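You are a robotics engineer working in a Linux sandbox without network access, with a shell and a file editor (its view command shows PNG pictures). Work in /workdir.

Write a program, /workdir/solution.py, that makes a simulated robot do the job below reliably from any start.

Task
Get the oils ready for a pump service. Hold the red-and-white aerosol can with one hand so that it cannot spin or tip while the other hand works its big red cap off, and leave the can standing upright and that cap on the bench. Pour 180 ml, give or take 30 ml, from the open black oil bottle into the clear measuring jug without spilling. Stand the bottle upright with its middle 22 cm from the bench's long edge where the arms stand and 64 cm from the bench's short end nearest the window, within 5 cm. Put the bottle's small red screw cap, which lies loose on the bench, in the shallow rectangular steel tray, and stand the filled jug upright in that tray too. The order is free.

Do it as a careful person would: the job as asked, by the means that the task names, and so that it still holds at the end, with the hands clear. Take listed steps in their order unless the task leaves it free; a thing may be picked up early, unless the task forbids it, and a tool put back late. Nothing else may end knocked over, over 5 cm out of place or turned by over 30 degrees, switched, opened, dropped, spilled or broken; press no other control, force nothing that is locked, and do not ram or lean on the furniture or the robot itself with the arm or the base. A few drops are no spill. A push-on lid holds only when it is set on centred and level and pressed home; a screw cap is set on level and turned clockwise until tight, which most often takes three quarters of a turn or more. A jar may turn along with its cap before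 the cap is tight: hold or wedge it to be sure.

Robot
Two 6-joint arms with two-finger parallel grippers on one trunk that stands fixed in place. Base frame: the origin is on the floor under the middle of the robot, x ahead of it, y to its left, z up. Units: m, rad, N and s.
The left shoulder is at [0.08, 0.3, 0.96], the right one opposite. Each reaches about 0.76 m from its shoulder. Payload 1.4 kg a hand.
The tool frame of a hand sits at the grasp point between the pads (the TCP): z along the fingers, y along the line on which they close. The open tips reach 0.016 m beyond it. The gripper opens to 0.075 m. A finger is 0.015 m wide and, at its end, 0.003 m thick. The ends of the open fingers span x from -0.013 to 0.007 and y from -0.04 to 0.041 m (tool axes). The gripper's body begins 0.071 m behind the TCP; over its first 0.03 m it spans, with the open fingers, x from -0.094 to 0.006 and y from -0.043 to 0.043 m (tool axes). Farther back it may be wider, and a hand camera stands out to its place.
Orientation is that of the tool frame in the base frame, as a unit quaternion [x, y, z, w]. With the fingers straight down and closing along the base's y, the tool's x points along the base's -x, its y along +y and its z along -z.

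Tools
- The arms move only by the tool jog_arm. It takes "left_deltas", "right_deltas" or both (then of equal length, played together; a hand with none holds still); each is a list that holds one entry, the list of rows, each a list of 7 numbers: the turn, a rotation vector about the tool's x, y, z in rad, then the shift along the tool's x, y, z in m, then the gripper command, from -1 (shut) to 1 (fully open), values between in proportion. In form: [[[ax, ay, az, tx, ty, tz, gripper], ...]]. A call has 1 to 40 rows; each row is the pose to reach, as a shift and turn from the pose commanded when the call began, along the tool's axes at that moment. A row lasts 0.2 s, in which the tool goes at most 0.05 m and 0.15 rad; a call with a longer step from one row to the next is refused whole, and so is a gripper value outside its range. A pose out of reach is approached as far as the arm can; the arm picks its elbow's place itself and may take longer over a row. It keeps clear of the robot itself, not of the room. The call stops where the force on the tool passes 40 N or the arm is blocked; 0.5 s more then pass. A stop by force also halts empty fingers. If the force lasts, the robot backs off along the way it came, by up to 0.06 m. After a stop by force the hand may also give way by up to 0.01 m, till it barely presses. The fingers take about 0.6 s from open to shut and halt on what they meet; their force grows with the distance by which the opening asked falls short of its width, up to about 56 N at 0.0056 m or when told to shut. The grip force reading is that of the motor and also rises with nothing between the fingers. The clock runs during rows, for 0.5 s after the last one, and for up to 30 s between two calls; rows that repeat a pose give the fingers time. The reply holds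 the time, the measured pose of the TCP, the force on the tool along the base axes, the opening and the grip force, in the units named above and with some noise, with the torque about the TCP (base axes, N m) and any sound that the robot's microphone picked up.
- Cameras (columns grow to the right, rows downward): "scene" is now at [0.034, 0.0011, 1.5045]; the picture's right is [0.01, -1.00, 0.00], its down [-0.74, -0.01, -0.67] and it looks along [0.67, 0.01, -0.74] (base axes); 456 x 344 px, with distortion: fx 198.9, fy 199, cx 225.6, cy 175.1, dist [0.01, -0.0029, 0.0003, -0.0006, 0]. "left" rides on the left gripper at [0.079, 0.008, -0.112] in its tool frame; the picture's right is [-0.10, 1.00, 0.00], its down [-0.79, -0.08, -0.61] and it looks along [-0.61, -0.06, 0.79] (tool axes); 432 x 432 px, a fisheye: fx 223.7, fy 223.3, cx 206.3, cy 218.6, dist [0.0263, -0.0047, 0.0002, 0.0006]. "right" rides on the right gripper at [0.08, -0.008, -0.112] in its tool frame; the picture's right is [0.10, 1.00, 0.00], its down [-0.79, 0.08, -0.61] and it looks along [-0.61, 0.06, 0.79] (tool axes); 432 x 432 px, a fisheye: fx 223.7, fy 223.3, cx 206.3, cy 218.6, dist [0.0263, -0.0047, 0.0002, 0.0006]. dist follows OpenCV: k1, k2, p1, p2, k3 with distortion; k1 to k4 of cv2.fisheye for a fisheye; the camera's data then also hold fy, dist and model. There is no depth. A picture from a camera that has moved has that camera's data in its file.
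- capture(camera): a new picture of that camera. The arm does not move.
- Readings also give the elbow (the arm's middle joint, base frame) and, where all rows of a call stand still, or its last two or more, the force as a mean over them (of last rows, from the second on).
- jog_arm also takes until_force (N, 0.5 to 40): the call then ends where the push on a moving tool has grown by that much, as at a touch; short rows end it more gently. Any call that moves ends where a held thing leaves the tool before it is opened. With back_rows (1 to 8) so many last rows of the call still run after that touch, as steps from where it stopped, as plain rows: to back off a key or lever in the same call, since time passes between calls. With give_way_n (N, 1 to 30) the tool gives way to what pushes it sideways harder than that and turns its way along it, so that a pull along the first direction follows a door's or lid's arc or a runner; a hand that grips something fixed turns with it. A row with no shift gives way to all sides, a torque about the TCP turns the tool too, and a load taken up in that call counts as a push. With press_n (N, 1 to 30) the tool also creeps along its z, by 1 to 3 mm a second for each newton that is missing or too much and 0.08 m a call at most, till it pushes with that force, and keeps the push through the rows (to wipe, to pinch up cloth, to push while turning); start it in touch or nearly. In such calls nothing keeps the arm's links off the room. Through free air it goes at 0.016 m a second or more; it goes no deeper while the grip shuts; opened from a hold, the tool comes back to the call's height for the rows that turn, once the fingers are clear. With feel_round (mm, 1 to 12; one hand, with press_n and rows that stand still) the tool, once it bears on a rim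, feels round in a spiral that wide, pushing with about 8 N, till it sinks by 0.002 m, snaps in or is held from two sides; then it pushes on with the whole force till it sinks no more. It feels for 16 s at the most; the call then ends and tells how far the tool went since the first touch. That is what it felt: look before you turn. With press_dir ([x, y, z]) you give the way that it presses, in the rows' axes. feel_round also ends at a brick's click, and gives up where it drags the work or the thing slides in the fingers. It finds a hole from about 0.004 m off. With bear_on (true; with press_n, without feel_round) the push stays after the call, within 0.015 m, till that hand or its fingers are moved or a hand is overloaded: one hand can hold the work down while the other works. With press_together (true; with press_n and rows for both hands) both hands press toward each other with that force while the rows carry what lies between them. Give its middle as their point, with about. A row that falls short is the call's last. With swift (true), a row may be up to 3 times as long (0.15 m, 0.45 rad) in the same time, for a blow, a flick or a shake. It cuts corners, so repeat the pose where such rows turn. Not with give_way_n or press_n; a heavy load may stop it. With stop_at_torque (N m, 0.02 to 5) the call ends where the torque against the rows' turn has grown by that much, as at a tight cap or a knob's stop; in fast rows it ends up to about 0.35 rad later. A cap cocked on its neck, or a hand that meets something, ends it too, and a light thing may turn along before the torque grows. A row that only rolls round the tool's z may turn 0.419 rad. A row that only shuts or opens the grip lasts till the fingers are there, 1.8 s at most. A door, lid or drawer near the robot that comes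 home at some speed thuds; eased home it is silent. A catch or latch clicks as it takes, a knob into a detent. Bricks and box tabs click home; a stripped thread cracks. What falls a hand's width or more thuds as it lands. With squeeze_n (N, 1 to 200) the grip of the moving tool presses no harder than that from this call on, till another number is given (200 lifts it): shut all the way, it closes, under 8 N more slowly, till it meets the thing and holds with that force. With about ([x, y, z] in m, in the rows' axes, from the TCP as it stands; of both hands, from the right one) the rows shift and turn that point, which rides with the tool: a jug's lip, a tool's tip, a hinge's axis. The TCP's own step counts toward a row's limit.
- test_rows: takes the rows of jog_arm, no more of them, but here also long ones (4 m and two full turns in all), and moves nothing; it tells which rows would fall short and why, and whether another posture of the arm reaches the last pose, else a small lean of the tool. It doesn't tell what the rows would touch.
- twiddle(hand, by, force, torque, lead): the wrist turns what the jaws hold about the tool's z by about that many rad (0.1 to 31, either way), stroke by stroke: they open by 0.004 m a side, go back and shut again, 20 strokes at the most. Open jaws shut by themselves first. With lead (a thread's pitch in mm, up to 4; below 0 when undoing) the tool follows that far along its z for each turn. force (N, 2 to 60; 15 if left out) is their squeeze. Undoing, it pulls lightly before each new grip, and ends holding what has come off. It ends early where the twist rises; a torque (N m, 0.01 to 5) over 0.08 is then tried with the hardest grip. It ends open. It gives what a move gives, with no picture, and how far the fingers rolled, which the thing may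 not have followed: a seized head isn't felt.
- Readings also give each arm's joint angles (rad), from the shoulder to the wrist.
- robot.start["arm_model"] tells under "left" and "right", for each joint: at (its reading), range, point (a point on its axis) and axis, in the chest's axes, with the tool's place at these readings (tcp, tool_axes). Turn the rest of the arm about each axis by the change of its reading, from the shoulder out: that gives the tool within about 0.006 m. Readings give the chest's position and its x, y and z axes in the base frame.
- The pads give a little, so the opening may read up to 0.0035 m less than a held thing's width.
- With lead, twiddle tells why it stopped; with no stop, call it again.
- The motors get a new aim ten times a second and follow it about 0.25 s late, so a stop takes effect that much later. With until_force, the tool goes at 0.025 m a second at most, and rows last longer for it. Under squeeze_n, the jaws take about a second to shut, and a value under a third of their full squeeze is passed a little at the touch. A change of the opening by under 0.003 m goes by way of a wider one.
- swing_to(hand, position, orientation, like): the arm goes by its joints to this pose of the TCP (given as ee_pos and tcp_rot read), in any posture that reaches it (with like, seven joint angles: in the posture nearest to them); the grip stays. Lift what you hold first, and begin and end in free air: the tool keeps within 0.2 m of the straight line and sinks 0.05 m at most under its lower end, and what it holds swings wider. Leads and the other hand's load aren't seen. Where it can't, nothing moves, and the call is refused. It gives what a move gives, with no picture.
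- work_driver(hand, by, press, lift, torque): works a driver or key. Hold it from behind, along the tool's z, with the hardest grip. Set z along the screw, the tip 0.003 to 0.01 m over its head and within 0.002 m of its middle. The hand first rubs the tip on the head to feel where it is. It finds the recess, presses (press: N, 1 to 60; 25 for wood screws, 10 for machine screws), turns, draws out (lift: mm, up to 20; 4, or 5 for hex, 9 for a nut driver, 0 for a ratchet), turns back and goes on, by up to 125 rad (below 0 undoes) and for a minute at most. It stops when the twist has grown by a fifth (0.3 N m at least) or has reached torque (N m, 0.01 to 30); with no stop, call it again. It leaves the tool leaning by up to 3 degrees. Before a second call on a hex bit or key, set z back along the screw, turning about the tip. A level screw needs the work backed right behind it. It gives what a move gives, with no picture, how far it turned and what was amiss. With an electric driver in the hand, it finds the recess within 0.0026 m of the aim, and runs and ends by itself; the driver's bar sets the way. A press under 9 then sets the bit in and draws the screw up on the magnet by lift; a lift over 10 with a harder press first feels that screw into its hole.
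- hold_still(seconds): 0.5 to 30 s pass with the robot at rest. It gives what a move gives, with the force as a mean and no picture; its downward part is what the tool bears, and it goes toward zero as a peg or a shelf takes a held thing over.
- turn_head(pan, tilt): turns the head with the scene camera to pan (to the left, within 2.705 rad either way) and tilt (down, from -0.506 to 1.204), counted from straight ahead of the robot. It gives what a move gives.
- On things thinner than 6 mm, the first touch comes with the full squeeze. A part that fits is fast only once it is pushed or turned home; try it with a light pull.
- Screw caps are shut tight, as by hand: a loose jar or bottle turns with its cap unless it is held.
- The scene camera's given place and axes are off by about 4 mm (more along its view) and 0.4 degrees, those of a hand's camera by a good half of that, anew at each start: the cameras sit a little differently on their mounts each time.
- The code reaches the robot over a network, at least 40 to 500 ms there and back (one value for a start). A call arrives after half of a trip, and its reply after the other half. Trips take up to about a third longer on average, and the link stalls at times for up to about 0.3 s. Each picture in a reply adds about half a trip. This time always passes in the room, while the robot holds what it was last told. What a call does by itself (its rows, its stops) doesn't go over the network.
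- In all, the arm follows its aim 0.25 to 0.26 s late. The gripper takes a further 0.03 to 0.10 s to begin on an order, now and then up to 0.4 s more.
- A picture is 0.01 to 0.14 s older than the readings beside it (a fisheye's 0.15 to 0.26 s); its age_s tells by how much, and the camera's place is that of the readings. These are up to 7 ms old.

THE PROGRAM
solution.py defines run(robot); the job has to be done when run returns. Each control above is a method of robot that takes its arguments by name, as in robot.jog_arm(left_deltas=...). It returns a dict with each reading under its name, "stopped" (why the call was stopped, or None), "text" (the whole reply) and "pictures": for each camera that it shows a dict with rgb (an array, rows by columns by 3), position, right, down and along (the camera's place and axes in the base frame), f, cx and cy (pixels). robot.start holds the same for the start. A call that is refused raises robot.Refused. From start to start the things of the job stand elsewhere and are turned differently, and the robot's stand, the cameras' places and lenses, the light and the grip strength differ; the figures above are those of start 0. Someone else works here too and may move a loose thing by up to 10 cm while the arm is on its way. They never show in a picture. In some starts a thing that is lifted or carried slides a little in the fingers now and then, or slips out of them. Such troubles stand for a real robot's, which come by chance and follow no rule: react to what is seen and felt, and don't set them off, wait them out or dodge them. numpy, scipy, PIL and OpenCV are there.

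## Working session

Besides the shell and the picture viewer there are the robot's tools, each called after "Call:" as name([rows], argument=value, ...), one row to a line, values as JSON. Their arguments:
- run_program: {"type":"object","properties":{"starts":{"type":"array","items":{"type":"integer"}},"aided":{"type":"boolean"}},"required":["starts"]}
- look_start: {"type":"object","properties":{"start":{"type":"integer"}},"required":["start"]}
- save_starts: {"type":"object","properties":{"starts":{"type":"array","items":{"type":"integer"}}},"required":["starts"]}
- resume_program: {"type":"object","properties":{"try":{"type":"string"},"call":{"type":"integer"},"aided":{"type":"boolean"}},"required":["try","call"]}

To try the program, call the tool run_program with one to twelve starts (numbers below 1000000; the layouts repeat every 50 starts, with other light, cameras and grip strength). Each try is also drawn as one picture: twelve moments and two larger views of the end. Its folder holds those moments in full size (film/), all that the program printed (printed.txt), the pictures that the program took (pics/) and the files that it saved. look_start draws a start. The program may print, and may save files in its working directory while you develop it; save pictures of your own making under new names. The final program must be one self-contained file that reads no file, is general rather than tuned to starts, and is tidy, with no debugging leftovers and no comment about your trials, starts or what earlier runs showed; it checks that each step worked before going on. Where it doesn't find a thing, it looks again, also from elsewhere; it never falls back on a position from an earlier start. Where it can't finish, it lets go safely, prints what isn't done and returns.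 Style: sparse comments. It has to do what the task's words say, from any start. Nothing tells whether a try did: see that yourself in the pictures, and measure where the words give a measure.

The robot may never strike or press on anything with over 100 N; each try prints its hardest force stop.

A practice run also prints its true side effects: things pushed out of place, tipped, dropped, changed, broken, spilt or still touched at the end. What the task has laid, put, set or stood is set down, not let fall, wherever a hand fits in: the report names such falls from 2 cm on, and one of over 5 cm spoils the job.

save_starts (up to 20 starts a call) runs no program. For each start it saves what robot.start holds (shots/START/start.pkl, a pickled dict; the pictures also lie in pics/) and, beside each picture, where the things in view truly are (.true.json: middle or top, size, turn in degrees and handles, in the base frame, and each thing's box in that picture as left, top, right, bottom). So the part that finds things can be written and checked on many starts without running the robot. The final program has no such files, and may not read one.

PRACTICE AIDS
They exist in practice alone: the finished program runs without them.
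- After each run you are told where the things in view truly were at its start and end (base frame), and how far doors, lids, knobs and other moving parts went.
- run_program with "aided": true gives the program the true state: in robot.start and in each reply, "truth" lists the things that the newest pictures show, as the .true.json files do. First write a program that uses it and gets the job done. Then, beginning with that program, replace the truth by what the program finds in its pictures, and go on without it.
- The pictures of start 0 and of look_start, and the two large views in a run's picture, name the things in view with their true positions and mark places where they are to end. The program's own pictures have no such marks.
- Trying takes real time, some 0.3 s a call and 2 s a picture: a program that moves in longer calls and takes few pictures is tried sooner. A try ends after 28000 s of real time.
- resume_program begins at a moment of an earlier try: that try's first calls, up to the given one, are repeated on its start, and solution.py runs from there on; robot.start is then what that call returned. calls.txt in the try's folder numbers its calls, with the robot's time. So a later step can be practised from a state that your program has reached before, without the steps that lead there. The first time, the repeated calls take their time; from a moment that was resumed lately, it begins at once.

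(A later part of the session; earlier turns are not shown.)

```bash
cd /workdir && for s in 1 21 23; do echo "# $s"; grep -B7 -A4 -m1 DEEPER runs/031_start$s/log.txt | cut -c1-140; done; grep -B4 -A12 "has slid" runs/031_start23/log.txt | cut -c1-150
```

```text
# 1
   tray 0.63/0.87<-10 -2 0 1d> shift [2.1 2.6 0.0] trust 0
   big cap 0.57/1.00<-7 -0 0> shift [7.8 -1.5 0.0] trust 0
review
   ~ r lower.slide 589.5 [549.5 -139.1 972.2] e [0.8 0.8 -1.3 -0.1 0.2 -0.3] F (-3.5 0.9 0.9) w 0.0569  
   ~ r lower.slide 591 [549.9 -139.2 956.6] e [0.5 0.9 -0.8 -0.1 0.1 -0.2] F (2.8 1.2 1.3) w 0.0569  
   ~ r lower.wait 592.3 [546.0 -139.4 940.9] e [4.4 1.1 15.0 0.4 -2.3 0.4] F (-3.3 -1.3 1) w 0.0569  
view 115 right set_down.lower (bottle [9.2 3.5 60.6] tilt 4)
DEEPER
   ~ r lower.slide 593.9 [546.1 -140.6 932.6] e [4.2 2.3 15.3 0.5 -2.5 0.5] F (0.4 0.1 0.8) w 0.0569  
DEEPER
   ~ r lower.slide 595.2 [545.9 -140.2 924.8] e [4.4 1.9 15.0 0.5 -2.4 0.5] F (-0.2 0.2 1.1) w 0.0569  
DEEPER
# 21
   tray 0.65/0.90<-3 2 0 0d> shift [1.5 -0.1 0.0] trust 0
   big cap 0.63/1.00<-4 1 0> shift [-0.4 -1.2 0.0] trust 0
review
   ~ r lower.slide 593.5 [507.8 -194.6 970.0] e [-0.3 -1.2 0.8 0.0 -0.2 -0.1] F (0.2 -0.9 3.3) w 0.057  
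   ~ r lower.slide 595.1 [507.2 -195.8 953.9] e [0.3 0.0 1.9 0.0 -0.4 0.2] F (0 -0.1 1.8) w 0.057  
   ~ r lower.wait 596.5 [503.2 -195.8 939.9] e [4.3 0.0 15.9 -0.1 -2.4 0.3] F (-1.4 -1.1 1.6) w 0.057  
view 109 right set_down.lower (bottle [7.8 -2.8 61.6] tilt 3)
DEEPER
   ~ r lower.slide 598.3 [501.7 -196.0 930.8] e [5.9 0.3 17.0 -0.1 -2.9 0.4] F (-0.7 -0.7 1.4) w 0.057  
DEEPER
   ~ r lower.slide 599.7 [501.2 -196.1 923.2] e [6.3 0.4 16.6 -0.1 -3.0 0.5] F (-0.3 -0.1 0.7) w 0.057  
DEEPER
# 23
   jug 0.44/1.00<1 -8 1 -3d> shift [-0.4 3.5 0.0] trust 0
   big cap 0.60/1.00<3 -6 0> shift [-6.2 -2.2 0.0] trust 0
review
   ~ r lower.slide 550.1 [466.2 -232.1 970.0] e [0.2 -1.3 -1.3 0.0 0.3 -0.2] F (-0.1 0.3 -1.3) w 0.0571  
   ~ r lower.slide 551.8 [465.5 -232.8 952.9] e [0.9 -0.6 0.8 -0.0 0.1 -0.1] F (0 0.7 -0.1) w 0.0571  
   ~ r lower.wait 553.2 [459.2 -234.0 933.6] e [7.1 0.6 20.2 -0.3 -3.4 0.7] F (1 0.2 -0.9) w 0.0571  
view 83 right set_down.lower (bottle [1.8 8.3 53.9] tilt 4)
DEEPER
   ~ r lower.slide 555.1 [457.9 -234.1 924.8] e [8.5 0.7 21.0 -0.3 -4.1 0.8] F (-0.9 -0.1 -0.5) w 0.0571  
DEEPER
   ~ r lower.slide 556.6 [456.6 -234.0 917.4] e [9.8 0.6 20.4 -0.3 -4.1 0.8] F (-0.1 0.5 -1.1) w 0.0571  
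DEEPER
view 73 left check_hold.reseat (bottle [-9.4 7.6 -22.5] tilt 2)
spot bottle [3.7 -1.4 -24.6 0.1 -0.1] 0.14/0.27 0.12/0.28 [225.7 225.9 225.8 224.8 224.9]
   ~ r pour.tip 518.9 [605.5 -70.2 1061.6] e [1.5 -1.3 12.7 0.5 -1.0 -0.2] F (1 1.1 -7.4) w 0.0571  
   ~ r pour.tip 519.9 [605.6 -70.2 1061.6] e [1.4 -1.3 12.7 0.4 -1.0 -0.3] F (0 -0.1 -6.3) w 0.0571  
TROUBLE the bottle has slid in the fingers (attempt fill_jug pour check_hold)
   ~ l travel.follow 527.4 [205.5 586.3 1122.2] e [1.1 1.8 -2.4 -0.2 0.1 0.0] F (-1.4 -3 -5.8) w 0.0748  
   ~ lS attempt.recover 528.5 [205.6 586.3 1122.3] e [1.0 1.8 -2.5 -0.2 0.1 0.0] F (0.4 -1 -2) w 0.0748  
   ~ rS attempt.recover 529.6 [606.9 -69.9 1067.7] e [0.1 -1.6 6.6 0.3 -0.6 -0.3] F (-2 -0.4 -5.9) w 0.0571  
== fill_jug
place bottle 0.03942 [472.2 -230.0 780.0]
   ~ r travel.follow 534 [467.9 -234.1 1073.3] e [-0.3 -2.8 1.0 -0.1 -0.2 -0.3] F (-1.5 1.6 -5.8) w 0.0571  
   ~ r settle.wait 535.2 [467.7 -237.2 1072.8] e [-0.1 0.3 1.5 0.0 -0.0 -0.2] F (1.7 1 -4.9) w 0.0571  
view 74 right hover.reseat (bottle [0.7 5.3 2.0] tilt 0)
spot bottle [1.6 3.3 -47.3 0.3 0.1] 0.19/0.60 [203.7 203.6 203.6 203.3 207.1 207.0]
view 75 right hover.review (bottle [-0.5 8.8 49.3] tilt 0)
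view 76 scene hover.review (bottle [-0.5 8.8 49.3] tilt 0)
   small cap 0.62/1.00<4 -7 1> shift [2.1 0.4 0.0] trust 0
```

```bash
cd /workdir; wc -l dev/src/*; cat dev/build.sh
```

```text
   100 dev/src/a_geo.py
   100 dev/src/b_kin.py
   121 dev/src/c_things.py
    89 dev/src/d_plan.py
    85 dev/src/e_camera.py
   128 dev/src/f_reg.py
   277 dev/src/f_see.py
    29 dev/src/g_gauge.py
   131 dev/src/h_arm.py
   331 dev/src/i_look.py
   233 dev/src/j_hand.py
   430 dev/src/k_job.py
    65 dev/src/z_debug.py
  2119 total
#!/bin/bash
cd /workdir
if [ "$1" = final ]; then cat $(ls dev/src/[a-y]_*.py) | grep -v '#D$' > solution.py; else cat dev/src/[a-z]_*.py > solution.py; fi
python -m py_compile solution.py && rm -rf __pycache__
```

```bash
cd /workdir; cat dev/src/k_job.py
```

```text
# ---------------------------------------------------------------- the job

TARGET_ML = 180
WINDOW = -1.35


class Job(Handler):
    def __init__(self, robot):
        super().__init__(robot)
        self.failures, self.can_home, self.can_away = Counter(), None, False

    # The can

    def can_places(self):
        spots, distance = spots_round(self.things['can'].at if self.can_home is None else self.can_home, [0.015, 0.03])
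        crowding = np.maximum(0.13 - np.linalg.norm(spots - self.goal, axis=1), 0)
        frames, merit = frames_at(spots, -0.3 * distance - 0.6 * crowding, np.array([0, -0.2, 0.2]))
        return frames, merit - merit.max() - 0.02 * np.abs(bearing(frames[:, :3, 0]))

    def pull_room(self, side, frames, grasps):
        """For each frame of the can and each grasp on its cap, the room that a hand has to come in and pull."""
        pulls, axes = frames[:, None] @ grasps.poses, frames[:, None, :3, 2]
        paths = np.stack([moved(pulls, -grasps.ways @ np.swapaxes(frames[:, :3, :3], 1, 2)), pulls, moved(pulls, 0.1 * axes)], 2).reshape(-1, 3, 4, 4)
        score = Space(self.standing(self.things['can']) + self.clutter).rate(side, paths, hand_balls(OPEN))
        return np.where(slack(ik(side, paths)).min(1) > 0.15, score, -1).reshape(pulls.shape[:2])

    def meetings(self, holder, hold, *places):
        """Frames on a grid of x, y, z and lean at which both hands reach the can, and the room that they have there."""
        sign, grip = -np.sign(BASE[holder.side][1]), np.linalg.inv(hold)
        x, y, z, lean, azimuth = grid(*places, np.arange(1.25, 2.05, 0.15)).T
        frames = pose(np.c_[x, sign * y, z], turn(2, sign * azimuth) @ turn(1, lean) @ turn(2, -bearing(grip[:3, 2])))
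        frames = frames[slack(ik(holder.side, frames @ grip)) > 0.2]
        score = self.space(holder, self.things['can']).rate(holder.side, frames[:, None] @ grip, laden('can', hold, 2 * CAN_R))
        frames, score = frames[score > 0.005], score[score > 0.005]
        score = np.minimum(score, self.pull_room(self.other(holder).side, frames, cap_grasps(hold)).max(1, initial=-1))
        return frames[score > 0.005], score[score > 0.005]

    def bench_meetings(self, holder, hold, start):
        """Places where the can stands while its cap is pulled, and to which a straight way leads just above the bench."""
        frames, score = self.meetings(holder, hold, self.edge + np.arange(0.05, 0.21, 0.025), np.arange(-0.24, 0.1, 0.03), [BENCH_Z], [0])
        steps = offset(start, moved(frames @ np.linalg.inv(hold), CARRY * UP))
        paths = nudged(start, steps[:, None] * np.linspace(0, 1, 9)[1:, None])
        score = np.minimum(score, self.space(holder, self.things['can']).rate(holder.side, paths, laden('can', hold, 2 * CAN_R)))
        merit = np.minimum(score, 0.03) - 0.03 * np.linalg.norm(steps[:, :3], axis=1) - 0.2 * np.maximum(self.edge + 0.08 - frames[:, 0, 3], 0)
        return frames[score > 0.008], merit[score > 0.008]

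    def present_can(self, holder):
        """Stands the held can where the other hand reaches its cap; with no such place, holds it above the things."""
        def places():
            return self.bench_meetings(holder, holder.hold, holder.aim)

        if len(places()[0]):
            return self.lower(holder, self.bring(holder, places))
        frames, score = self.meetings(holder, holder.hold, np.arange(0.26, 0.5, 0.04), [-0.14, -0.08, -0.02, 0.04], np.arange(0.87, 1.08, 0.04), [0.15, 0.3, 0.45])
        if not len(frames):
            raise Cramped('no room for both hands at the can')
        score -= 0.1 * np.maximum(self.edge + 0.06 - frames[:, 0, 3], 0) + 0.04 * frames[:, 2, 3] - 0.02 * frames[:, 2, 2]
        note('meet', score.max(), frames[score.argmax(), :3, 3])  #D
        self.travel(holder, frames[score.argmax()] @ np.linalg.inv(holder.hold))
        holder.settle(0.003)
        self.check_hold(holder, [holder], 0.003)

    def sight_cap(self, holder, puller):
        """The held can's frame, with its cap where the other hand's camera sees it; the distance is trusted less than the direction."""
        sight, frame, cues = Sight(self.snap(puller)), holder.pose @ holder.hold, CUES['can'][:1]

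        def merit(x, sharp):
            return sight.match(cues, moved(frame, x), sharp)[0] - 0.005 * dot(x, x) / 0.006 ** 2

        shift, ahead = climb(merit, np.zeros(3), [0.006] * 3, 0.006), heading(bearing(puller.aim[:3, 2]))
        note('cap seen', shift, told2(sight, cues, moved(frame, shift[None])))  #D
        if Find(holder.held, *sight.match(cues, moved(frame, shift[None]), 0.001)[:, 0]).quality < LEAST['big cap']:
            raise Trouble('the big cap was not seen on the can')
        return moved(frame, shift - 0.6 * (shift @ ahead) * ahead)

    def pull_cap(self, holder, puller):
        can, grasps, rest = holder.pose @ holder.hold, cap_grasps(holder.hold), holder.aim
        k = (self.pull_room(puller.side, can[None], grasps)[0] + grasps.merit).argmax()
        grasp, way, axis = grasps.poses[k], can[:3, :3] @ grasps.ways[k], can[:3, 2]
        puller.opening = puller.clearance = OPEN
        self.travel(puller, moved(can @ grasp, -way))
        puller.way = way @ puller.aim[:3, :3]
        for back in (0.5, 0):
            puller.settle()
            puller.wait(1)
            puller.slide(moved(self.sight_cap(holder, puller) @ grasp, -back * way))
        puller.settle(0.003, 1)
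        self.snap(puller)  #D
        puller.jaws(0.)
        note('closed', 'big cap', puller.width)  #D
        if abs(puller.width - grasps.width) > grasps.tolerance:
            raise Trouble('the fingers missed the big cap')

        def span():
            return (puller.pose - holder.pose)[:3, 3] @ axis

        before, puller.lost, puller.slid = span(), False, 0.
        for _ in range(5):
            puller.slide(moved(puller.aim, 0.03 * axis), 0.005)
            holder.slide(moved(holder.aim, -0.02 * axis) if span() - before < 0.015 else rest, 0.005)
            if span() - before > 0.06:
                break
        if span() - before < 0.05 or abs(puller.width - grasps.width) > 0.012 or not holder.gripping:
            raise Trouble('the big cap did not come off')
        holder.held.kind = 'open can'
        puller.held = self.things['big cap'] = Thing('big cap', can[:3, 3])
        puller.hold = np.linalg.inv(moved(grasp, -BIG_CAP_FOOT * UP))
        puller.way = (0.02 * grasps.ways[k] / np.linalg.norm(way) - 0.07 * UP) @ grasp[:3, :3]
        self.snap(puller)  #D
        puller.slide(moved(puller.aim, -way), 0.015)

    def put_can_back(self):
        if holder := self.holder('can'):
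            self.park(self.other(holder))
            self.place(holder, self.can_places)
            self.can_away = False
            self.park(holder)

    def take_can(self, need):
        """Waits for the other steps to clear the bench, unless the can itself is in the bottle's way."""
        can, grips, sides = self.things['can'], can_grips(), SIDES[::-1]

        def usable(arm, k):
            return self.bench_meetings(arm, np.linalg.inv(grips.poses[k]), moved(can.frame @ grips.poses[k], CARRY * UP))[1].max(initial=-1) + 0.012

        self.clear_doubts()
        on_bench = self.choose_grip(can, grips, sides, need + 0.004, usable)
        if not on_bench and not self.failures[self.uncap] and apart(can.at, self.goal) > 0.1:
            raise Cramped('no room to pull the cap on the bench yet')
        return self.pick(can, grips, sides, need, on_bench and usable)

    def uncap(self, need):
        can = self.things['can']
        if can.kind == 'can':
            self.put_can_back()
            holder = self.take_can(need)
            self.can_home, self.can_away = can.at.copy() if self.can_home is None else self.can_home, True
            self.present_can(holder)
            self.pull_cap(holder, self.other(holder))
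        if puller := self.holder('big cap'):
            self.place(puller, lambda: self.free_places(puller.held, puller))
            self.park(puller)
        if self.can_away and not self.holder('can'):
            self.pick(can, can_grips(), SIDES[::-1], need, self.usable(can, can_grips(), self.can_places, 0.02))
        self.put_can_back()

    # The bottle

    def bottle_places(self):
        spots, distance = spots_round(self.goal, [0.013, 0.025])
        return frames_at(spots, -0.45 * distance, AZIMUTHS)

    def turn_bottle(self, need):
        """Lifts the bottle by its neck and stands it where a hand can take it by its narrow side."""
        bottle, right, grips, necks = self.things['bottle'], self.arms['right'], bottle_grips(), neck_grips()
        spots = np.vstack([spots_round(centre, [0.04, 0.08])[0] for centre in (bottle.at, self.goal)])
        spots = spots[spots[:, 0] > self.edge + 0.08]
        frames, merit = frames_at(spots, -0.08 * np.linalg.norm(spots - bottle.at, axis=1), AZIMUTHS[::2])
        space, paths = self.space(right, bottle), approaches(frames @ grips.poses[1], frames[:, :3, :3] @ grips.ways[1])
        ease = np.minimum(space.rate('right', paths, hand_balls(OPEN)), space.gap(apply(frames, skin('bottle')), 0)) + merit
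        best = np.argsort(-ease)[:40]
        options = np.concatenate([frames[best], frames[best] @ pose([0, 0, 0], turn(2, np.pi))]), np.tile(ease[best] - 0.04, 2)
        arm = self.holder('bottle') or self.pick(bottle, necks, ('right',), need, self.usable(bottle, necks, lambda: options, 0.01))
        self.place(arm, lambda: options)

    def take_bottle(self, need):
        bottle, arm = self.things['bottle'], self.holder('bottle')
        if arm and arm.width > 0.045 and arm.slid < SLIDE:
            return arm
        self.clear_doubts()
        if arm or self.choose_grip(bottle, bottle_grips(), ('right',), need + 0.003) is None:
            self.turn_bottle(need)
        return self.pick(bottle, bottle_grips(), ('right',), need - 0.003)

    def pour_poses(self, arm, azimuth, sense, tilts):
        """Tool poses that tip the held bottle over its broad side, with the mouth above the jug."""
        tool = np.linalg.inv(arm.hold)
        tool = pose([0, 0, 0], turn(2, -np.pi * (tool[0, 2] < 0))) @ tool
        across = sense * heading(azimuth + np.pi / 2)
        upright = np.cos(np.minimum(tilts, np.pi / 2))[:, None]
        mouth = self.things['jug'].at + (JUG_H + 0.075 + 0.165 * upright ** 2) * UP - (0.024 + 0.1 * np.maximum(1 - tilts[:, None] / 0.8, 0)) * across
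        R = turn(2, azimuth) @ turn(0, -sense * tilts)
        return pose(mouth - R @ (MOUTH * UP), R) @ tool

    def plan_pour(self, arm, watcher):
        """Which way the bottle is tipped, and from where the other hand's camera watches the level."""
        tilts, jug = np.radians([0, 25, 50, 70, 90, 107]), self.things['jug']
        options = grid(AZIMUTHS - np.pi, [1, -1])
        paths = np.array([self.pour_poses(arm, azimuth, sense, tilts) for azimuth, sense in options])
        score = Space(self.standing() + self.clutter).rate(arm.side, paths, arm.hand(), 0.02)
        score += Space(self.standing(jug) + self.clutter).rate(arm.side, paths, arm.hand(), 0.05)
        poses, sight = self.vantages(watcher, jug.at + 0.02 * UP, AZIMUTHS, [0.28, 0.32], [0.36, 0.45], 0.33)
        glare = np.exp(-np.square(wrap(bearing(poses[:, :3, 2]) - WINDOW) / 0.5))
        sight -= np.tile([0, 0.004, 0.004, 0.008], len(AZIMUTHS)) + 0.025 * glare
        good = np.argsort(-sight)[:40]
        poses, sight, best = poses[good], sight[good], (0, None)
        for k in np.argsort(-score):
            if score[k] + sight[0] <= best[0]:
                break
            centres, radii = arm_balls(arm.side, ik(arm.side, paths[k]), arm.hand())
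            swept = Space([], (centres.reshape(-1, 3), np.tile(radii, len(tilts))))
            watch = np.minimum(sight, swept.rate(watcher.side, poses[:, None], watcher.hand(), 0.05))
            if min(score[k], watch.max()) > 0.005 and score[k] + watch.max() > best[0]:
                best = score[k] + watch.max(), (*options[k], poses[watch.argmax()])
        note('pour plan', best[0], best[1] and best[1][:2], best[1] and best[1][2][:3, 3], best[1] and bearing(best[1][2][:3, 2]))  #D
        return best[1]

    def shift_jug(self, need):
        """Stands the jug in the open, where both arms reach it."""
        jug, grips, left = self.things['jug'], jug_grips(), self.arms['left']
        spots = self.free_places(jug, left)
        self.pick(jug, grips, ('left',), need, self.usable(jug, grips, lambda: spots, 0.025))
        self.place(left, lambda: self.free_places(jug, left))

    def line_up(self, arm, watcher, need):
        """Brings the bottle beside the jug, above its rim, and the watching hand to its post; gives the way to tip."""
        jug = self.things['jug']
        for glance in GLANCES:
            self.clear_doubts()
            watcher.opening = OPEN
            plan = self.plan_pour(arm, watcher)
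            if plan is None:
                self.shift_jug(need)
                continue
            azimuth, sense, post = plan
            ready = self.pour_poses(arm, azimuth, sense, np.zeros(1))[0]
            raised = moved(arm.aim, (ready - arm.aim)[2, 3] * UP)
            self.park(watcher)
            for stop in [raised] * int(slack(ik(arm.side, raised)) > 0) + [ready]:
                self.travel(arm, stop)
            self.overlook(watcher, jug.middle, bearing(post[:3, 2]) + glance)
            if self.review(watcher, jug):
                self.travel(watcher, post)
                return azimuth, sense
        raise Trouble('the jug is not where it was seen')

    def pour(self, arm, need):
        watcher, jug = self.other(arm), self.things['jug']
        azimuth, sense = self.line_up(arm, watcher, need)
        tilt, levels, feet = 0., [], []

        def tip(end, step):
            nonlocal tilt
            start, tilt = tilt, end
            tilts = np.linspace(start, end, 2 + int(abs(end - start) / step))[1:]
            arm.play(self.pour_poses(arm, azimuth, sense, np.radians(tilts)), self.weight(arm.held))

        def gauge():
            band = oil_band(self.snap(watcher), jug.at, max(jug.oil, 0.002) + 0.009)
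            if band:
                feet.append(band[0])
                jug.oil = band[1] - np.median(feet)
            elif jug.oil > 0.012:
                jug.sure = False
                raise Trouble('the jug was lost from sight while pouring')
            levels.append((self.now['clock'], self.poured))
            note('pour', self.now['clock'], tilt, self.poured)  #D

        def fill():
            del levels[:]
            gauge()
            while True:
                (then, was), (now, level) = levels[-3:][0], levels[-1]
                rate = max(level - was, 0) / max(now - then, 0.1)
                if level + rate * (0.3 + 0.18 * (now - then)) > TARGET_ML - 3 or tilt > 112:
                    return tilt
                wanted = np.clip((TARGET_ML - level) / 4, 7, 18)
                tip(tilt + (np.clip((wanted - rate) / 8, 0, 1) if level else 2 if tilt < 86 else 1), 1.1)
                gauge()

        try:
            arm.settle(0.004, 2)
            for end, step in ((55, 3), (72, 2)):
                self.check_hold(arm, [None, watcher], 0.004)
                tip(end, step)
                arm.settle(0.003, 2)
            self.check_hold(arm, [None, watcher], 0.004)
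            tip(76, 2)
            if self.update(self.snap(), jug, 0) == 'moved':
                raise Trouble('the jug was moved')
            for _ in range(3):
                reached = fill()
                tip(74, 5)
                arm.wait(5)
                gauge()
                if self.poured > TARGET_ML - 12 or reached > 112:
                    break
                tip(reached - 2, 2)
        finally:
            if arm.gripping:
                tip(min(tilt, 70), 6)
                tip(0, 4)
        self.park(watcher)

    def fill_jug(self, need):
        self.pour(self.take_bottle(need), need)
        if self.poured < TARGET_ML - 22:
            raise Trouble('too little oil came out')

    def stand_bottle(self, need):
        bottle, necks = self.things['bottle'], neck_grips()
        arm = self.holder('bottle') or self.pick(bottle, necks, ('right',), need, self.usable(bottle, necks, self.bottle_places, 0.01))
        self.place(arm, self.bottle_places)
        self.park(arm)

    # The tray

    def tray_places(self, along, across):
        spots = apply(self.things['tray'].frame, grid(np.r_[along, np.negative(along)], across, [TRAY_FLOOR]))
        return frames_at(spots, np.zeros(len(spots)), AZIMUTHS)

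    def stow(self, name, grips, places, need):
        thing, arm, tray = self.things[name], self.holder(name), self.things['tray']
        if arm is None:
            tray.sure = False
            arm = self.pick(thing, grips, ('left',), need, self.usable(thing, grips, places, 0.025))
        self.place(arm, places)
        thing.sure = False
        self.clear_doubts()

    def stow_cap(self, need):
        """If the left hand has no room to take the cap even once the bottle is done with, the cap or the jug is moved first."""
        cap, grips, left, right = self.things['small cap'], small_cap_grips(), self.arms['left'], self.arms['right']

        def places():
            return self.tray_places([0.058], [-0.022, 0, 0.022])

        if not self.holder('small cap'):
            self.clear_doubts()
            self.park(right)
            if self.choose_grip(cap, grips, ('left',), need + 0.004, self.usable(cap, grips, places, 0.025)) is None:
                if not self.failures[self.stow_cap]:
                    raise Cramped('no room to take the small cap yet')
                spots = self.free_places(cap, left)
                relay = (cap, grips, ('right',), need, self.usable(cap, grips, lambda: spots, 0.025))
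                if self.choose_grip(*relay):
                    self.pick(*relay)
                elif apart(cap.at, self.things['jug'].at) < 0.2:
                    self.shift_jug(need)
        if right.held is cap:
            self.place(right, lambda: self.free_places(cap, left))
            self.park(right)
        self.stow('small cap', grips, places, need)

    def stow_jug(self, need):
        self.stow('jug', jug_grips(), lambda: self.tray_places([0.02, 0.026], [0]), need)

    # The whole

    def undone(self):
        """The steps that are still open, with their names and the things that they take in hand."""
        things, held = self.things, self.holder
        filled = self.poured >= TARGET_ML - 22
        steps = [(self.stow_cap, 'putting the small cap in the tray', ('small cap',), self.in_tray(things['small cap'], 0.01)),
                 (self.uncap, 'taking the cap off the can', ('can', 'big cap'), things['can'].kind == 'open can' and not self.can_away),
                 (self.fill_jug, 'pouring the oil', () if filled else ('bottle',), filled),
                 (self.stand_bottle, 'standing the bottle in its place', ('bottle',), apart(things['bottle'].at, self.goal) < 0.036),
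                 (self.stow_jug, 'standing the jug in the tray', ('jug',), self.in_tray(things['jug'], 0.04))]
        return [(step, name, any(map(held, takes))) for step, name, takes, done in steps if not done or any(map(held, takes))]

    def attempt(self, action, *arguments):
        """Runs an action and gives its trouble, if any, once the hands are safe again."""
        try:
            action(*arguments)
        except (Trouble, self.robot.Refused) as trouble:
            note('TROUBLE', trouble, [f.name for f in traceback.extract_tb(trouble.__traceback__)])  #D
            if action != self.recover:
                any(self.attempt(self.recover) is None for _ in range(3))
            return trouble

    def inspect(self):
        for thing in self.standing():
            thing.sure = False
        self.clear_doubts()

    def work(self):
        """Takes the open steps in turn; one that fails waits for the others and is tried with less clearance."""
        failures, cramped, inspected = self.failures, Counter(), False
        waits = {self.stand_bottle: {self.fill_jug}, self.stow_jug: {self.fill_jug, self.stow_cap}}
        for _ in range(40):
            steps = {step: busy for step, _, busy in self.undone() if failures[step] < 6}
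            steps = [(not busy, failures[step], i, step) for i, (step, busy) in enumerate(steps.items())
                     if not waits.get(step, set()) & set(steps) or (busy and step == self.stow_jug)]
            if not steps:
                if inspected:
                    return
                self.attempt(self.inspect)
                inspected = True
                continue
            step, inspected = min(steps)[-1], False
            self.alarms.clear()
            note('==', step.__name__)  #D
            trouble = self.attempt(step, 0.008 - 0.004 * min(cramped[step], 3))
            failures[step] += trouble is not None
            cramped[step] += isinstance(trouble, Cramped)
            if trouble is None:
                cramped.clear()
            if failures[step] >= 6 and not self.empty_hands():
                return

    def rise(self):
        for arm in self.arms.values():
            arm.follow([fk(arm.side, ik(arm.side, arm.aim) - np.outer(np.linspace(0.05, 0.75, 13), np.eye(6)[1]))])
            self.park(arm)

    def empty_hands(self):
        self.attempt(self.put_can_back)
        for arm in self.arms.values():
            if arm.held is not None:
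                self.attempt(self.place, arm, lambda: self.free_places(arm.held, arm))
            self.attempt(self.park, arm)
        return all(arm.held is None for arm in self.arms.values())


def run(robot):
    job = Job(robot)
    trouble = job.attempt(job.rise) or job.attempt(job.survey) and job.attempt(job.survey)
    if trouble:
        print(f'Nothing is done: {trouble}.')
        return
    job.work()
    job.empty_hands()
    for _, name, _ in job.undone():
        print(f'Not done: {name}.')
    for name, thing in job.things.items():
        if not thing.sure:
            print(f'Not seen standing in its place at the end: the {name}.')
    print(f'The jug holds about {job.poured:.0f} ml.')
```

```bash
cd /workdir; cat dev/src/i_look.py
```

```text
# ---------------------------------------------------------------- keeping track of the bench

# How well a thing must fit a picture where it is expected, and anywhere else.
LEAST = {'can': 0.22, 'open can': 0.19, 'big cap': 0.22, 'small cap': 0.24, 'bottle': 0.21, 'jug': 0.23, 'tray': 0.25}
PLAIN = {'can': 0.3, 'open can': 0.29, 'big cap': 0.32, 'small cap': 0.42, 'bottle': 0.32, 'jug': 0.33, 'tray': 0.5}
SLIDE = 0.022
GLANCES = (0, 0.4, -0.4, 0.8, -0.8)


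class Lookout:
    """Knows where the things are, and moves the arms about to keep it so."""

    def __init__(self, robot):
        self.robot, self.now = robot, robot.start
        self.calibration = Calibration()
        self.arms = {side: Arm(self, side) for side in SIDES}
        self.things, self.clutter = {}, []
        self.votes, self.alarms, self.misses = np.zeros(len(JUG_TURNS)), set(), Counter()

    def other(self, arm):
        return self.arms[SIDES[arm.side == 'left']]

    def holder(self, name):
        return next((arm for arm in self.arms.values() if arm.held is not None and arm.held is self.things.get(name)), None)

    def standing(self, without=None):
        return [thing for name, thing in self.things.items() if thing is not without and not self.holder(name)]

    def space(self, arm, without=None):
        return Space(self.standing(without) + self.clutter, self.other(arm).balls())

    def in_tray(self, thing, margin=0.):
        tray = self.things.get('tray')
        return tray not in (None, thing) and (np.abs((thing.at - tray.at) @ turn(2, tray.yaw))[:2] < np.array([TRAY_X, TRAY_Y]) - margin).all()

    def travel(self, arm, goal):
        arm.follow(self.space(arm).route(arm.side, arm.aim, goal, arm.hand(), arm.held is not None))
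        error = offset(arm.pose, arm.aim)
        if np.linalg.norm(error[:3]) > 0.018 or np.linalg.norm(error[3:]) > 0.06:
            note('DRIFT', error)  #D
            arm.anchor()

    def park(self, arm):
        rest = fk(arm.side, [1.1 if arm.side == 'left' else -1.1, -0.3, 1.7, 0.9, 0, 0])
        if arm.held is None and np.abs(offset(arm.aim, rest)).max() > 0.05:
            arm.trim = np.zeros(6)
            self.travel(arm, rest)

    def vantages(self, arm, point, azimuths, ranges, elevations, steeper=0.2):
        """Hand poses whose camera sees a point a little below the fingertips, and how good each is."""
        azimuth, distance, elevation = grid(azimuths, ranges, elevations).T
        eyes = point - distance[:, None] * aimed(azimuth, elevation)[..., 2]
        R = aimed(azimuth, elevation + steeper)
        poses = pose(eyes - R @ CAMERA_ON_HAND, R)
        score = self.space(arm).rate(arm.side, poses[:, None], arm.hand(), 0.05)
        sight = eyes[:, None] + (point - eyes)[:, None] * np.linspace(0, 0.9, 12)[:, None]
        others = Space([thing for thing in self.standing() if apart(thing.at, point) > 0.02 and thing.kind != 'tray'])
        return poses, np.where(score > 0.01, score - 0.5 * np.maximum(0.05 - others.gap(sight, 0), 0), -1)

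    def overlook(self, arm, point, azimuth, elevation=0.75, distance=0.27):
        azimuths = azimuth + np.linspace(-1.2, 1.2, 13)
        ranges, elevations = [0.27, 0.32, 0.38], [0.5, 0.65, 0.8, 0.95]
        poses, score = self.vantages(arm, point, azimuths, ranges, elevations)
        score -= np.abs(grid(azimuths, ranges, elevations) - [azimuth, distance, elevation]) @ [0.015, 0.05, 0.02]
        if score.max() < -0.5:
            raise Cramped('no place to look from')
        note('overlook', *grid(azimuths, ranges, elevations)[score.argmax()])  #D
        self.travel(arm, poses[score.argmax()])
        arm.wait(1)

    def snap(self, arm=None, subject=None):
        """A picture from a hand's camera, or from the head's, with what the robot itself covers of it."""
        camera = arm.side if arm else 'scene'
        reply = self.robot.capture(camera=camera)
        view = View(reply['pictures'][camera])
        if arm:
            view.T = self.calibration.hand_camera(camera, arm.q, view.read)
            view.free = view.without([apply(view.T @ np.linalg.inv(view.read) @ arm.read, part) for part in hand_solids(arm.width)])
        else:
            view.T = self.calibration.scene_camera(view.read)
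        for each in self.arms.values():
            if each is not arm:
                view.covers += arm_solids(each.side, ik(each.side, each.pose), each.width)
            if each.held not in (None, subject):
                view.covers.append(apply(each.pose @ each.hold, skin(each.held.kind)))
        note_view(self, camera, reply, view)  #D
        return view

    def solids(self, without=None):
        return [apply(thing.frame, skin(thing.kind)) for thing in self.standing(without) if thing.kind not in ('jug', 'tray')]

    def sight(self, view, thing):
        far = np.linalg.norm(thing.middle - view.eye) + 0.03
        return Sight(view, [cover for cover in view.covers + self.solids(thing) if np.linalg.norm(cover.mean(0) - view.eye) < far])

    def bench_map(self):
        """The bench's top as the head's camera saw it at the start, and where it was in view."""
        self.scene.T = self.calibration.scene_camera(self.scene.read)
        known = (PLANE[..., 0] > self.edge + 0.01) & (PLANE[..., 0] < self.edge + 0.9) & (PLANE[..., 1] > self.end + 0.02) & self.scene.inside(PLANE)
        return sample(log_grey(self.scene.rgb), self.scene.project(PLANE), cv2.INTER_CUBIC), known

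    def register(self, arm, view):
        """Aligns a hand's picture with the bench's map and learns the arm's errors from it."""
        bench, known = self.bench_map()
        free, view.free = view.free, view.without(view.covers + self.solids())
        found = self.calibration.count(arm.side) > 1 and align(view, view.T, bench, known, self.scene.eye)
        found = found or align(view, align_roughly(view, bench, known), bench, known, self.scene.eye)
        view.free = free
        if not found:
            note('register failed')  #D
            return False
        note('register', offset(view.T, found[0]) * [1, 1, 1, .0573, .0573, .0573])  #D
        before = self.calibration.offsets(arm.side).copy()
        self.calibration.add(arm.side, arm.q, view.read, found[0], found[1], found[2] @ np.kron(np.eye(2), self.scene.T[:3, :3]))
        arm.aim = fk(arm.side, ik(arm.side, arm.aim) + self.calibration.offsets(arm.side) - before)
        view.T = self.calibration.hand_camera(arm.side, arm.q, view.read)
        LOG[-1]['T'] = view.T  #D
        return True

    def vacant(self, thing, places):
        """The places on the bench where no other thing stands."""
        others = Space([other for other in self.standing(thing) if other.kind != 'tray'])
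        room = 0.015 if thing.kind == 'tray' else 0.6 * BLOCKS[thing.kind][0, 2:5].max()
        return places[(others.gap(places[:, None], room) > 0) & (places[:, 0] > self.edge)]

    def candidates(self, view, thing):
        """Where in the arms' reach the head's camera sees something like this thing."""
        pitch = PITCH[thing.kind]
        places = grid(np.arange(self.edge + 0.02, self.edge + 0.37, pitch), np.arange(-0.55, 0.55, pitch), [BENCH_Z])
        finds = Sight(view, view.covers + self.solids(thing)).search(thing, self.vacant(thing, places), 4)
        note('candidates', thing.kind, *[told(find) for find in finds])  #D
        return [find.thing for find in finds if find.quality > LEAST[thing.kind]]

    def track(self, sight, thing, lift=0.):
        """The thing's best fit: near its place, or else as far off as someone may have moved it."""
        def around(radius):
            steps = grid(*[np.arange(-radius, radius + 1e-6, PITCH[thing.kind])] * 2, [0])
            return thing.at + steps[np.linalg.norm(steps, axis=1) <= radius]

        find = sight.search(thing, around(0.02), 2)[0] if thing.kind == 'jug' else sight.refine(thing, 0.006, lift)
        if find.quality < LEAST[thing.kind] + 0.15:
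            far = sight.search(thing, self.vacant(thing, around(0.135)))[0]
            note('   far', told(far))  #D
            if far.share > 0.5 and far.quality > find.quality + 0.04:
                return far
        return find

    def lean_votes(self, strength):
        self.votes = strength * np.exp(-(wrap(JUG_TURNS - self.things['jug'].yaw) / 0.15) ** 2)

    def vote(self, sight, at):
        """Adds a view's say on which way the jug is turned, and tells whether that is settled."""
        jug, self.votes = self.things['jug'], self.votes + sight.jug_turn(at)
        jug.yaw = JUG_TURNS[self.votes.argmax()]
        return self.votes.max() - self.votes[np.abs(wrap(JUG_TURNS - jug.yaw)) > 0.4].max() > 0.3

    def update(self, view, thing, trust, lift=0.):
        """Takes a thing's place from a view, as far as that is trusted. Tells whether it is 'there', 'moved', 'missing' or 'hidden'."""
        sight = self.sight(view, thing)
        if not lift:
            thing.at[2] = BENCH_Z + TRAY_FLOOR * self.in_tray(thing)
        if sight.match(sight.cues(thing), thing.frame[None], 0.002)[1, 0] < (0.3 if trust == 1 else 0.55):
            return 'hidden'
        find = self.track(sight, thing, lift)
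        note('  ', thing.kind, told(find), 'shift', find.thing.at - thing.at, 'trust', trust)  #D
        shift, twist = find.thing.at - thing.at, wrap(find.thing.yaw - thing.yaw, np.pi)
        moved_off = np.linalg.norm(shift) > 0.025 or abs(twist) > 0.4
        least = (PLAIN if moved_off else LEAST)[thing.kind]
        if find.quality < least:
            return 'missing' if trust == 1 or find.quality < 0.6 * least or moved_off and thing.kind == 'jug' else 'hidden'
        share = 1 if moved_off or trust == 1 else trust * min((find.quality - least) / 0.25, 1)
        thing.at, thing.yaw = thing.at + share * shift, thing.yaw + share * twist
        if moved_off and thing.kind == 'jug':
            self.lean_votes(0.1)
        if moved_off or trust:
            settled = trust > 0 and (thing.kind != 'jug' or self.vote(sight, find.thing.at))
            thing.sure = settled and (trust == 1 or not moved_off)
        return 'moved' if moved_off else 'there'

    def review(self, arm, focus=None, head=True):
        """Looks over the bench with a hand's camera and the head's; tells whether all is as it was thought to be."""
        view = self.snap(arm)
        trust = 0.5 * (arm.held is None and self.register(arm, view))
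        states = {thing: self.update(view, thing, 1 if thing is focus else trust) if thing is focus or np.linalg.norm(thing.middle - view.eye) < 0.45 else 'hidden'
                  for thing in self.standing()}
        if states.get(focus) == 'hidden':
            states[focus] = 'missing'
        if head and 'hidden' in states.values():
            view = self.snap()
            states.update({thing: self.update(view, thing, 0) for thing, state in states.items() if state == 'hidden'})
        missing = {thing for thing, state in states.items() if state == 'missing' and (thing is focus or thing not in self.alarms)}
        self.alarms |= missing
        for thing in missing:
            thing.sure = False
        note('review', *[f'{t.kind}:{s}' for t, s in states.items() if s in ('moved', 'missing')])  #D
        return not missing and 'moved' not in states.values()

    def confirm(self, arm, thing):
        """A close look that refines a thing's place as this hand sees it."""
        state = self.update(self.snap(arm), thing, 1, 0.004)
        thing.sure &= state == 'there'
        return state == 'there'

    def reseat(self, arm, cameras, play):
        """Finds how a held thing sits in the fingers, where it has some play and may have slid or swung; tells whether it was seen."""
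        thing, frame, pinch = arm.held, arm.pose @ arm.hold, np.linalg.inv(arm.hold)[:3, 3]
        cues, sigma, slides = cues_of(thing), np.array([play, play, 0.008, 0.001, 0.001]), np.linspace(0, 0.08, 5)
        if thing.kind == 'jug' and thing.oil:
            cues, sigma, slides = cues + [replace(JUG_MARKS, weight=0.25)], np.array([0.001, 0.001, 0.005, 0.06, 0.06]), [0, 0.01, 0.02]
        elif thing.kind in ('jug', 'small cap'):
            self.snap(arm)  #D
            return False
        sights = [self.sight(self.snap(camera, thing), replace(thing, at=frame[:3, 3])) for camera in cameras]

        def seats(x):
            R = rot(np.c_[x[:, 3:], np.zeros(len(x))])
            return pose(x[:, :3] + pinch - R @ pinch, R)

        def match(x, sharp):
            return sum(sight.match(cues, frame @ seats(x), sharp) for sight in sights)

        def merit(x, sharp):
            slid = arm.slid - x[:, 2]
            beyond = np.abs(slid - np.clip(slid, -0.01, slides[-1] + 0.01))
            return match(x, sharp)[0] - 0.005 * np.minimum(np.square(x / sigma), [9, 9, 5, 9, 9]).sum(1) - 20 * beyond

        starts = [0.] + [arm.slid - slide for slide in slides if abs(arm.slid - slide) > 0.005]
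        fits = np.array([climb(merit, [0, 0, start, 0, 0], sigma, 0.007) for start in starts])
        best = fits[[merit(fits, 0.001).argmax()]]
        note('spot', thing.kind, best[0], *[told2(sight, cues, frame @ seats(best)) for sight in sights], merit(fits, 0.001))  #D
        if Find(thing, *match(best, 0.001)[:, 0]).quality < 0.88 * LEAST[thing.kind]:
            return False
        arm.hold, arm.slid = arm.hold @ seats(best)[0], arm.slid - best[0, 2]
        return True

    def check_hold(self, arm, cameras, play):
        seen = self.reseat(arm, cameras, play)
        if arm.slid > SLIDE:
            raise Trouble(f'the {arm.held.kind} has slid in the fingers')
        return seen

    def locate(self, thing):
        """Looks for a thing at its last place from several sides, then wherever the head's camera sees its like."""
        free = [arm for arm in self.arms.values() if arm.held is None]

        def seen():
            arm = min(free, key=lambda arm: apart(BASE[arm.side], thing.at))
            if len(free) == 2:
                self.park(self.other(arm))
            for azimuth in np.array([0, -1.3, 0.9, -0.6]) * np.sign(BASE[arm.side][1]):
                try:
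                    self.overlook(arm, thing.middle, azimuth, 0.85)
                except Cramped:
                    continue
                before = self.votes
                self.review(arm, thing, head=False)
                if thing.sure or (azimuth and self.votes is before):
                    break
            return thing.sure

        if not free or seen():
            return thing.sure
        last = thing.at, thing.yaw
        for arm in free:
            self.park(arm)
        for guess in self.candidates(self.snap(), thing):
            thing.at, thing.yaw = guess.at, guess.yaw
            if apart(guess.at, last[0]) > 0.03 and seen():
                return True
        thing.at, thing.yaw = last
        return False

    def clear_doubts(self):
        for thing in self.standing():
            needed = thing.kind in ('jug', 'tray')
            if not thing.sure and self.misses[thing] < 2 + 3 * needed:
                self.misses[thing] += not self.locate(thing)
                thing.sure or note('NOT FOUND', thing.kind)  #D
            if needed and not thing.sure:
                raise Trouble(f'the {thing.kind} was not found')

    def measure_bench(self):
        views = self.scene, self.aside
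        for view in views:
            view.T = self.calibration.scene_camera(view.read)
        self.edge = bench_edge(self.scene)
        self.end = np.mean([bench_end(view, self.edge) for view in views])
        self.goal = np.array([self.edge + 0.22, self.end + 0.64, BENCH_Z])
        note('edges', np.array([self.edge - TRUTH.get('edge', 0), self.end - TRUTH.get('end', 0)]))  #D

    def look_about(self):
        """Finds the bench's edges and, roughly, the things, with the head's camera."""
        self.now = self.robot.turn_head(pan=-0.5, tilt=0.95)
        self.now = self.robot.hold_still(seconds=0.5)
        self.aside = self.snap()
        self.now = self.robot.turn_head(pan=0, tilt=1.0)
        self.now = self.robot.hold_still(seconds=0.5)
        views = [self.snap() for _ in range(3)]
        scene = self.scene = views[-1]
        scene.rgb = np.mean([view.rgb for view in views], 0)
        self.measure_bench()
        self.things = {}
        for kind in ('can', 'bottle', 'small cap', 'tray', 'jug'):
            guesses = self.candidates(scene, Thing(kind, self.goal))
            if not guesses:
                raise Trouble(f'the {kind} was not found')
            self.things[kind] = guesses[0]
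        scene.free = scene.without(scene.covers + self.solids())

    def calibrate(self, arm):
        sign = np.sign(BASE[arm.side][1])
        for y, azimuth in ((0.3, 0), (0.06, -1.3), (0.08, -0.3), (0.3, 0.7), (0.2, -0.8), (0.4, -0.3), (0.15, 0.3)):
            self.overlook(arm, np.array([self.edge + 0.17, sign * y, BENCH_Z + 0.06]), sign * azimuth, 0.85, 0.33)
            self.review(arm, head=False)
            if self.calibration.count(arm.side) >= 4:
                break
        self.park(arm)
        if self.calibration.count(arm.side) < 2:
            raise Trouble(f"the {arm.side} hand's pictures do not match the bench")

    def survey(self):
        self.look_about()
        self.clutter = [Thing('clutter', np.array([self.edge, 0, BENCH_Z]))]
        for arm in self.arms.values():
            self.calibrate(arm)
        self.measure_bench()
        self.clear_doubts()
        far = np.max([thing.at for thing in self.things.values()], 0)
        self.clutter = [Thing('clutter', np.array([far[0] + 0.17, 0, BENCH_Z])), Thing('clutter', np.array([0, far[1] + 0.2, BENCH_Z]), np.pi / 2)]
```

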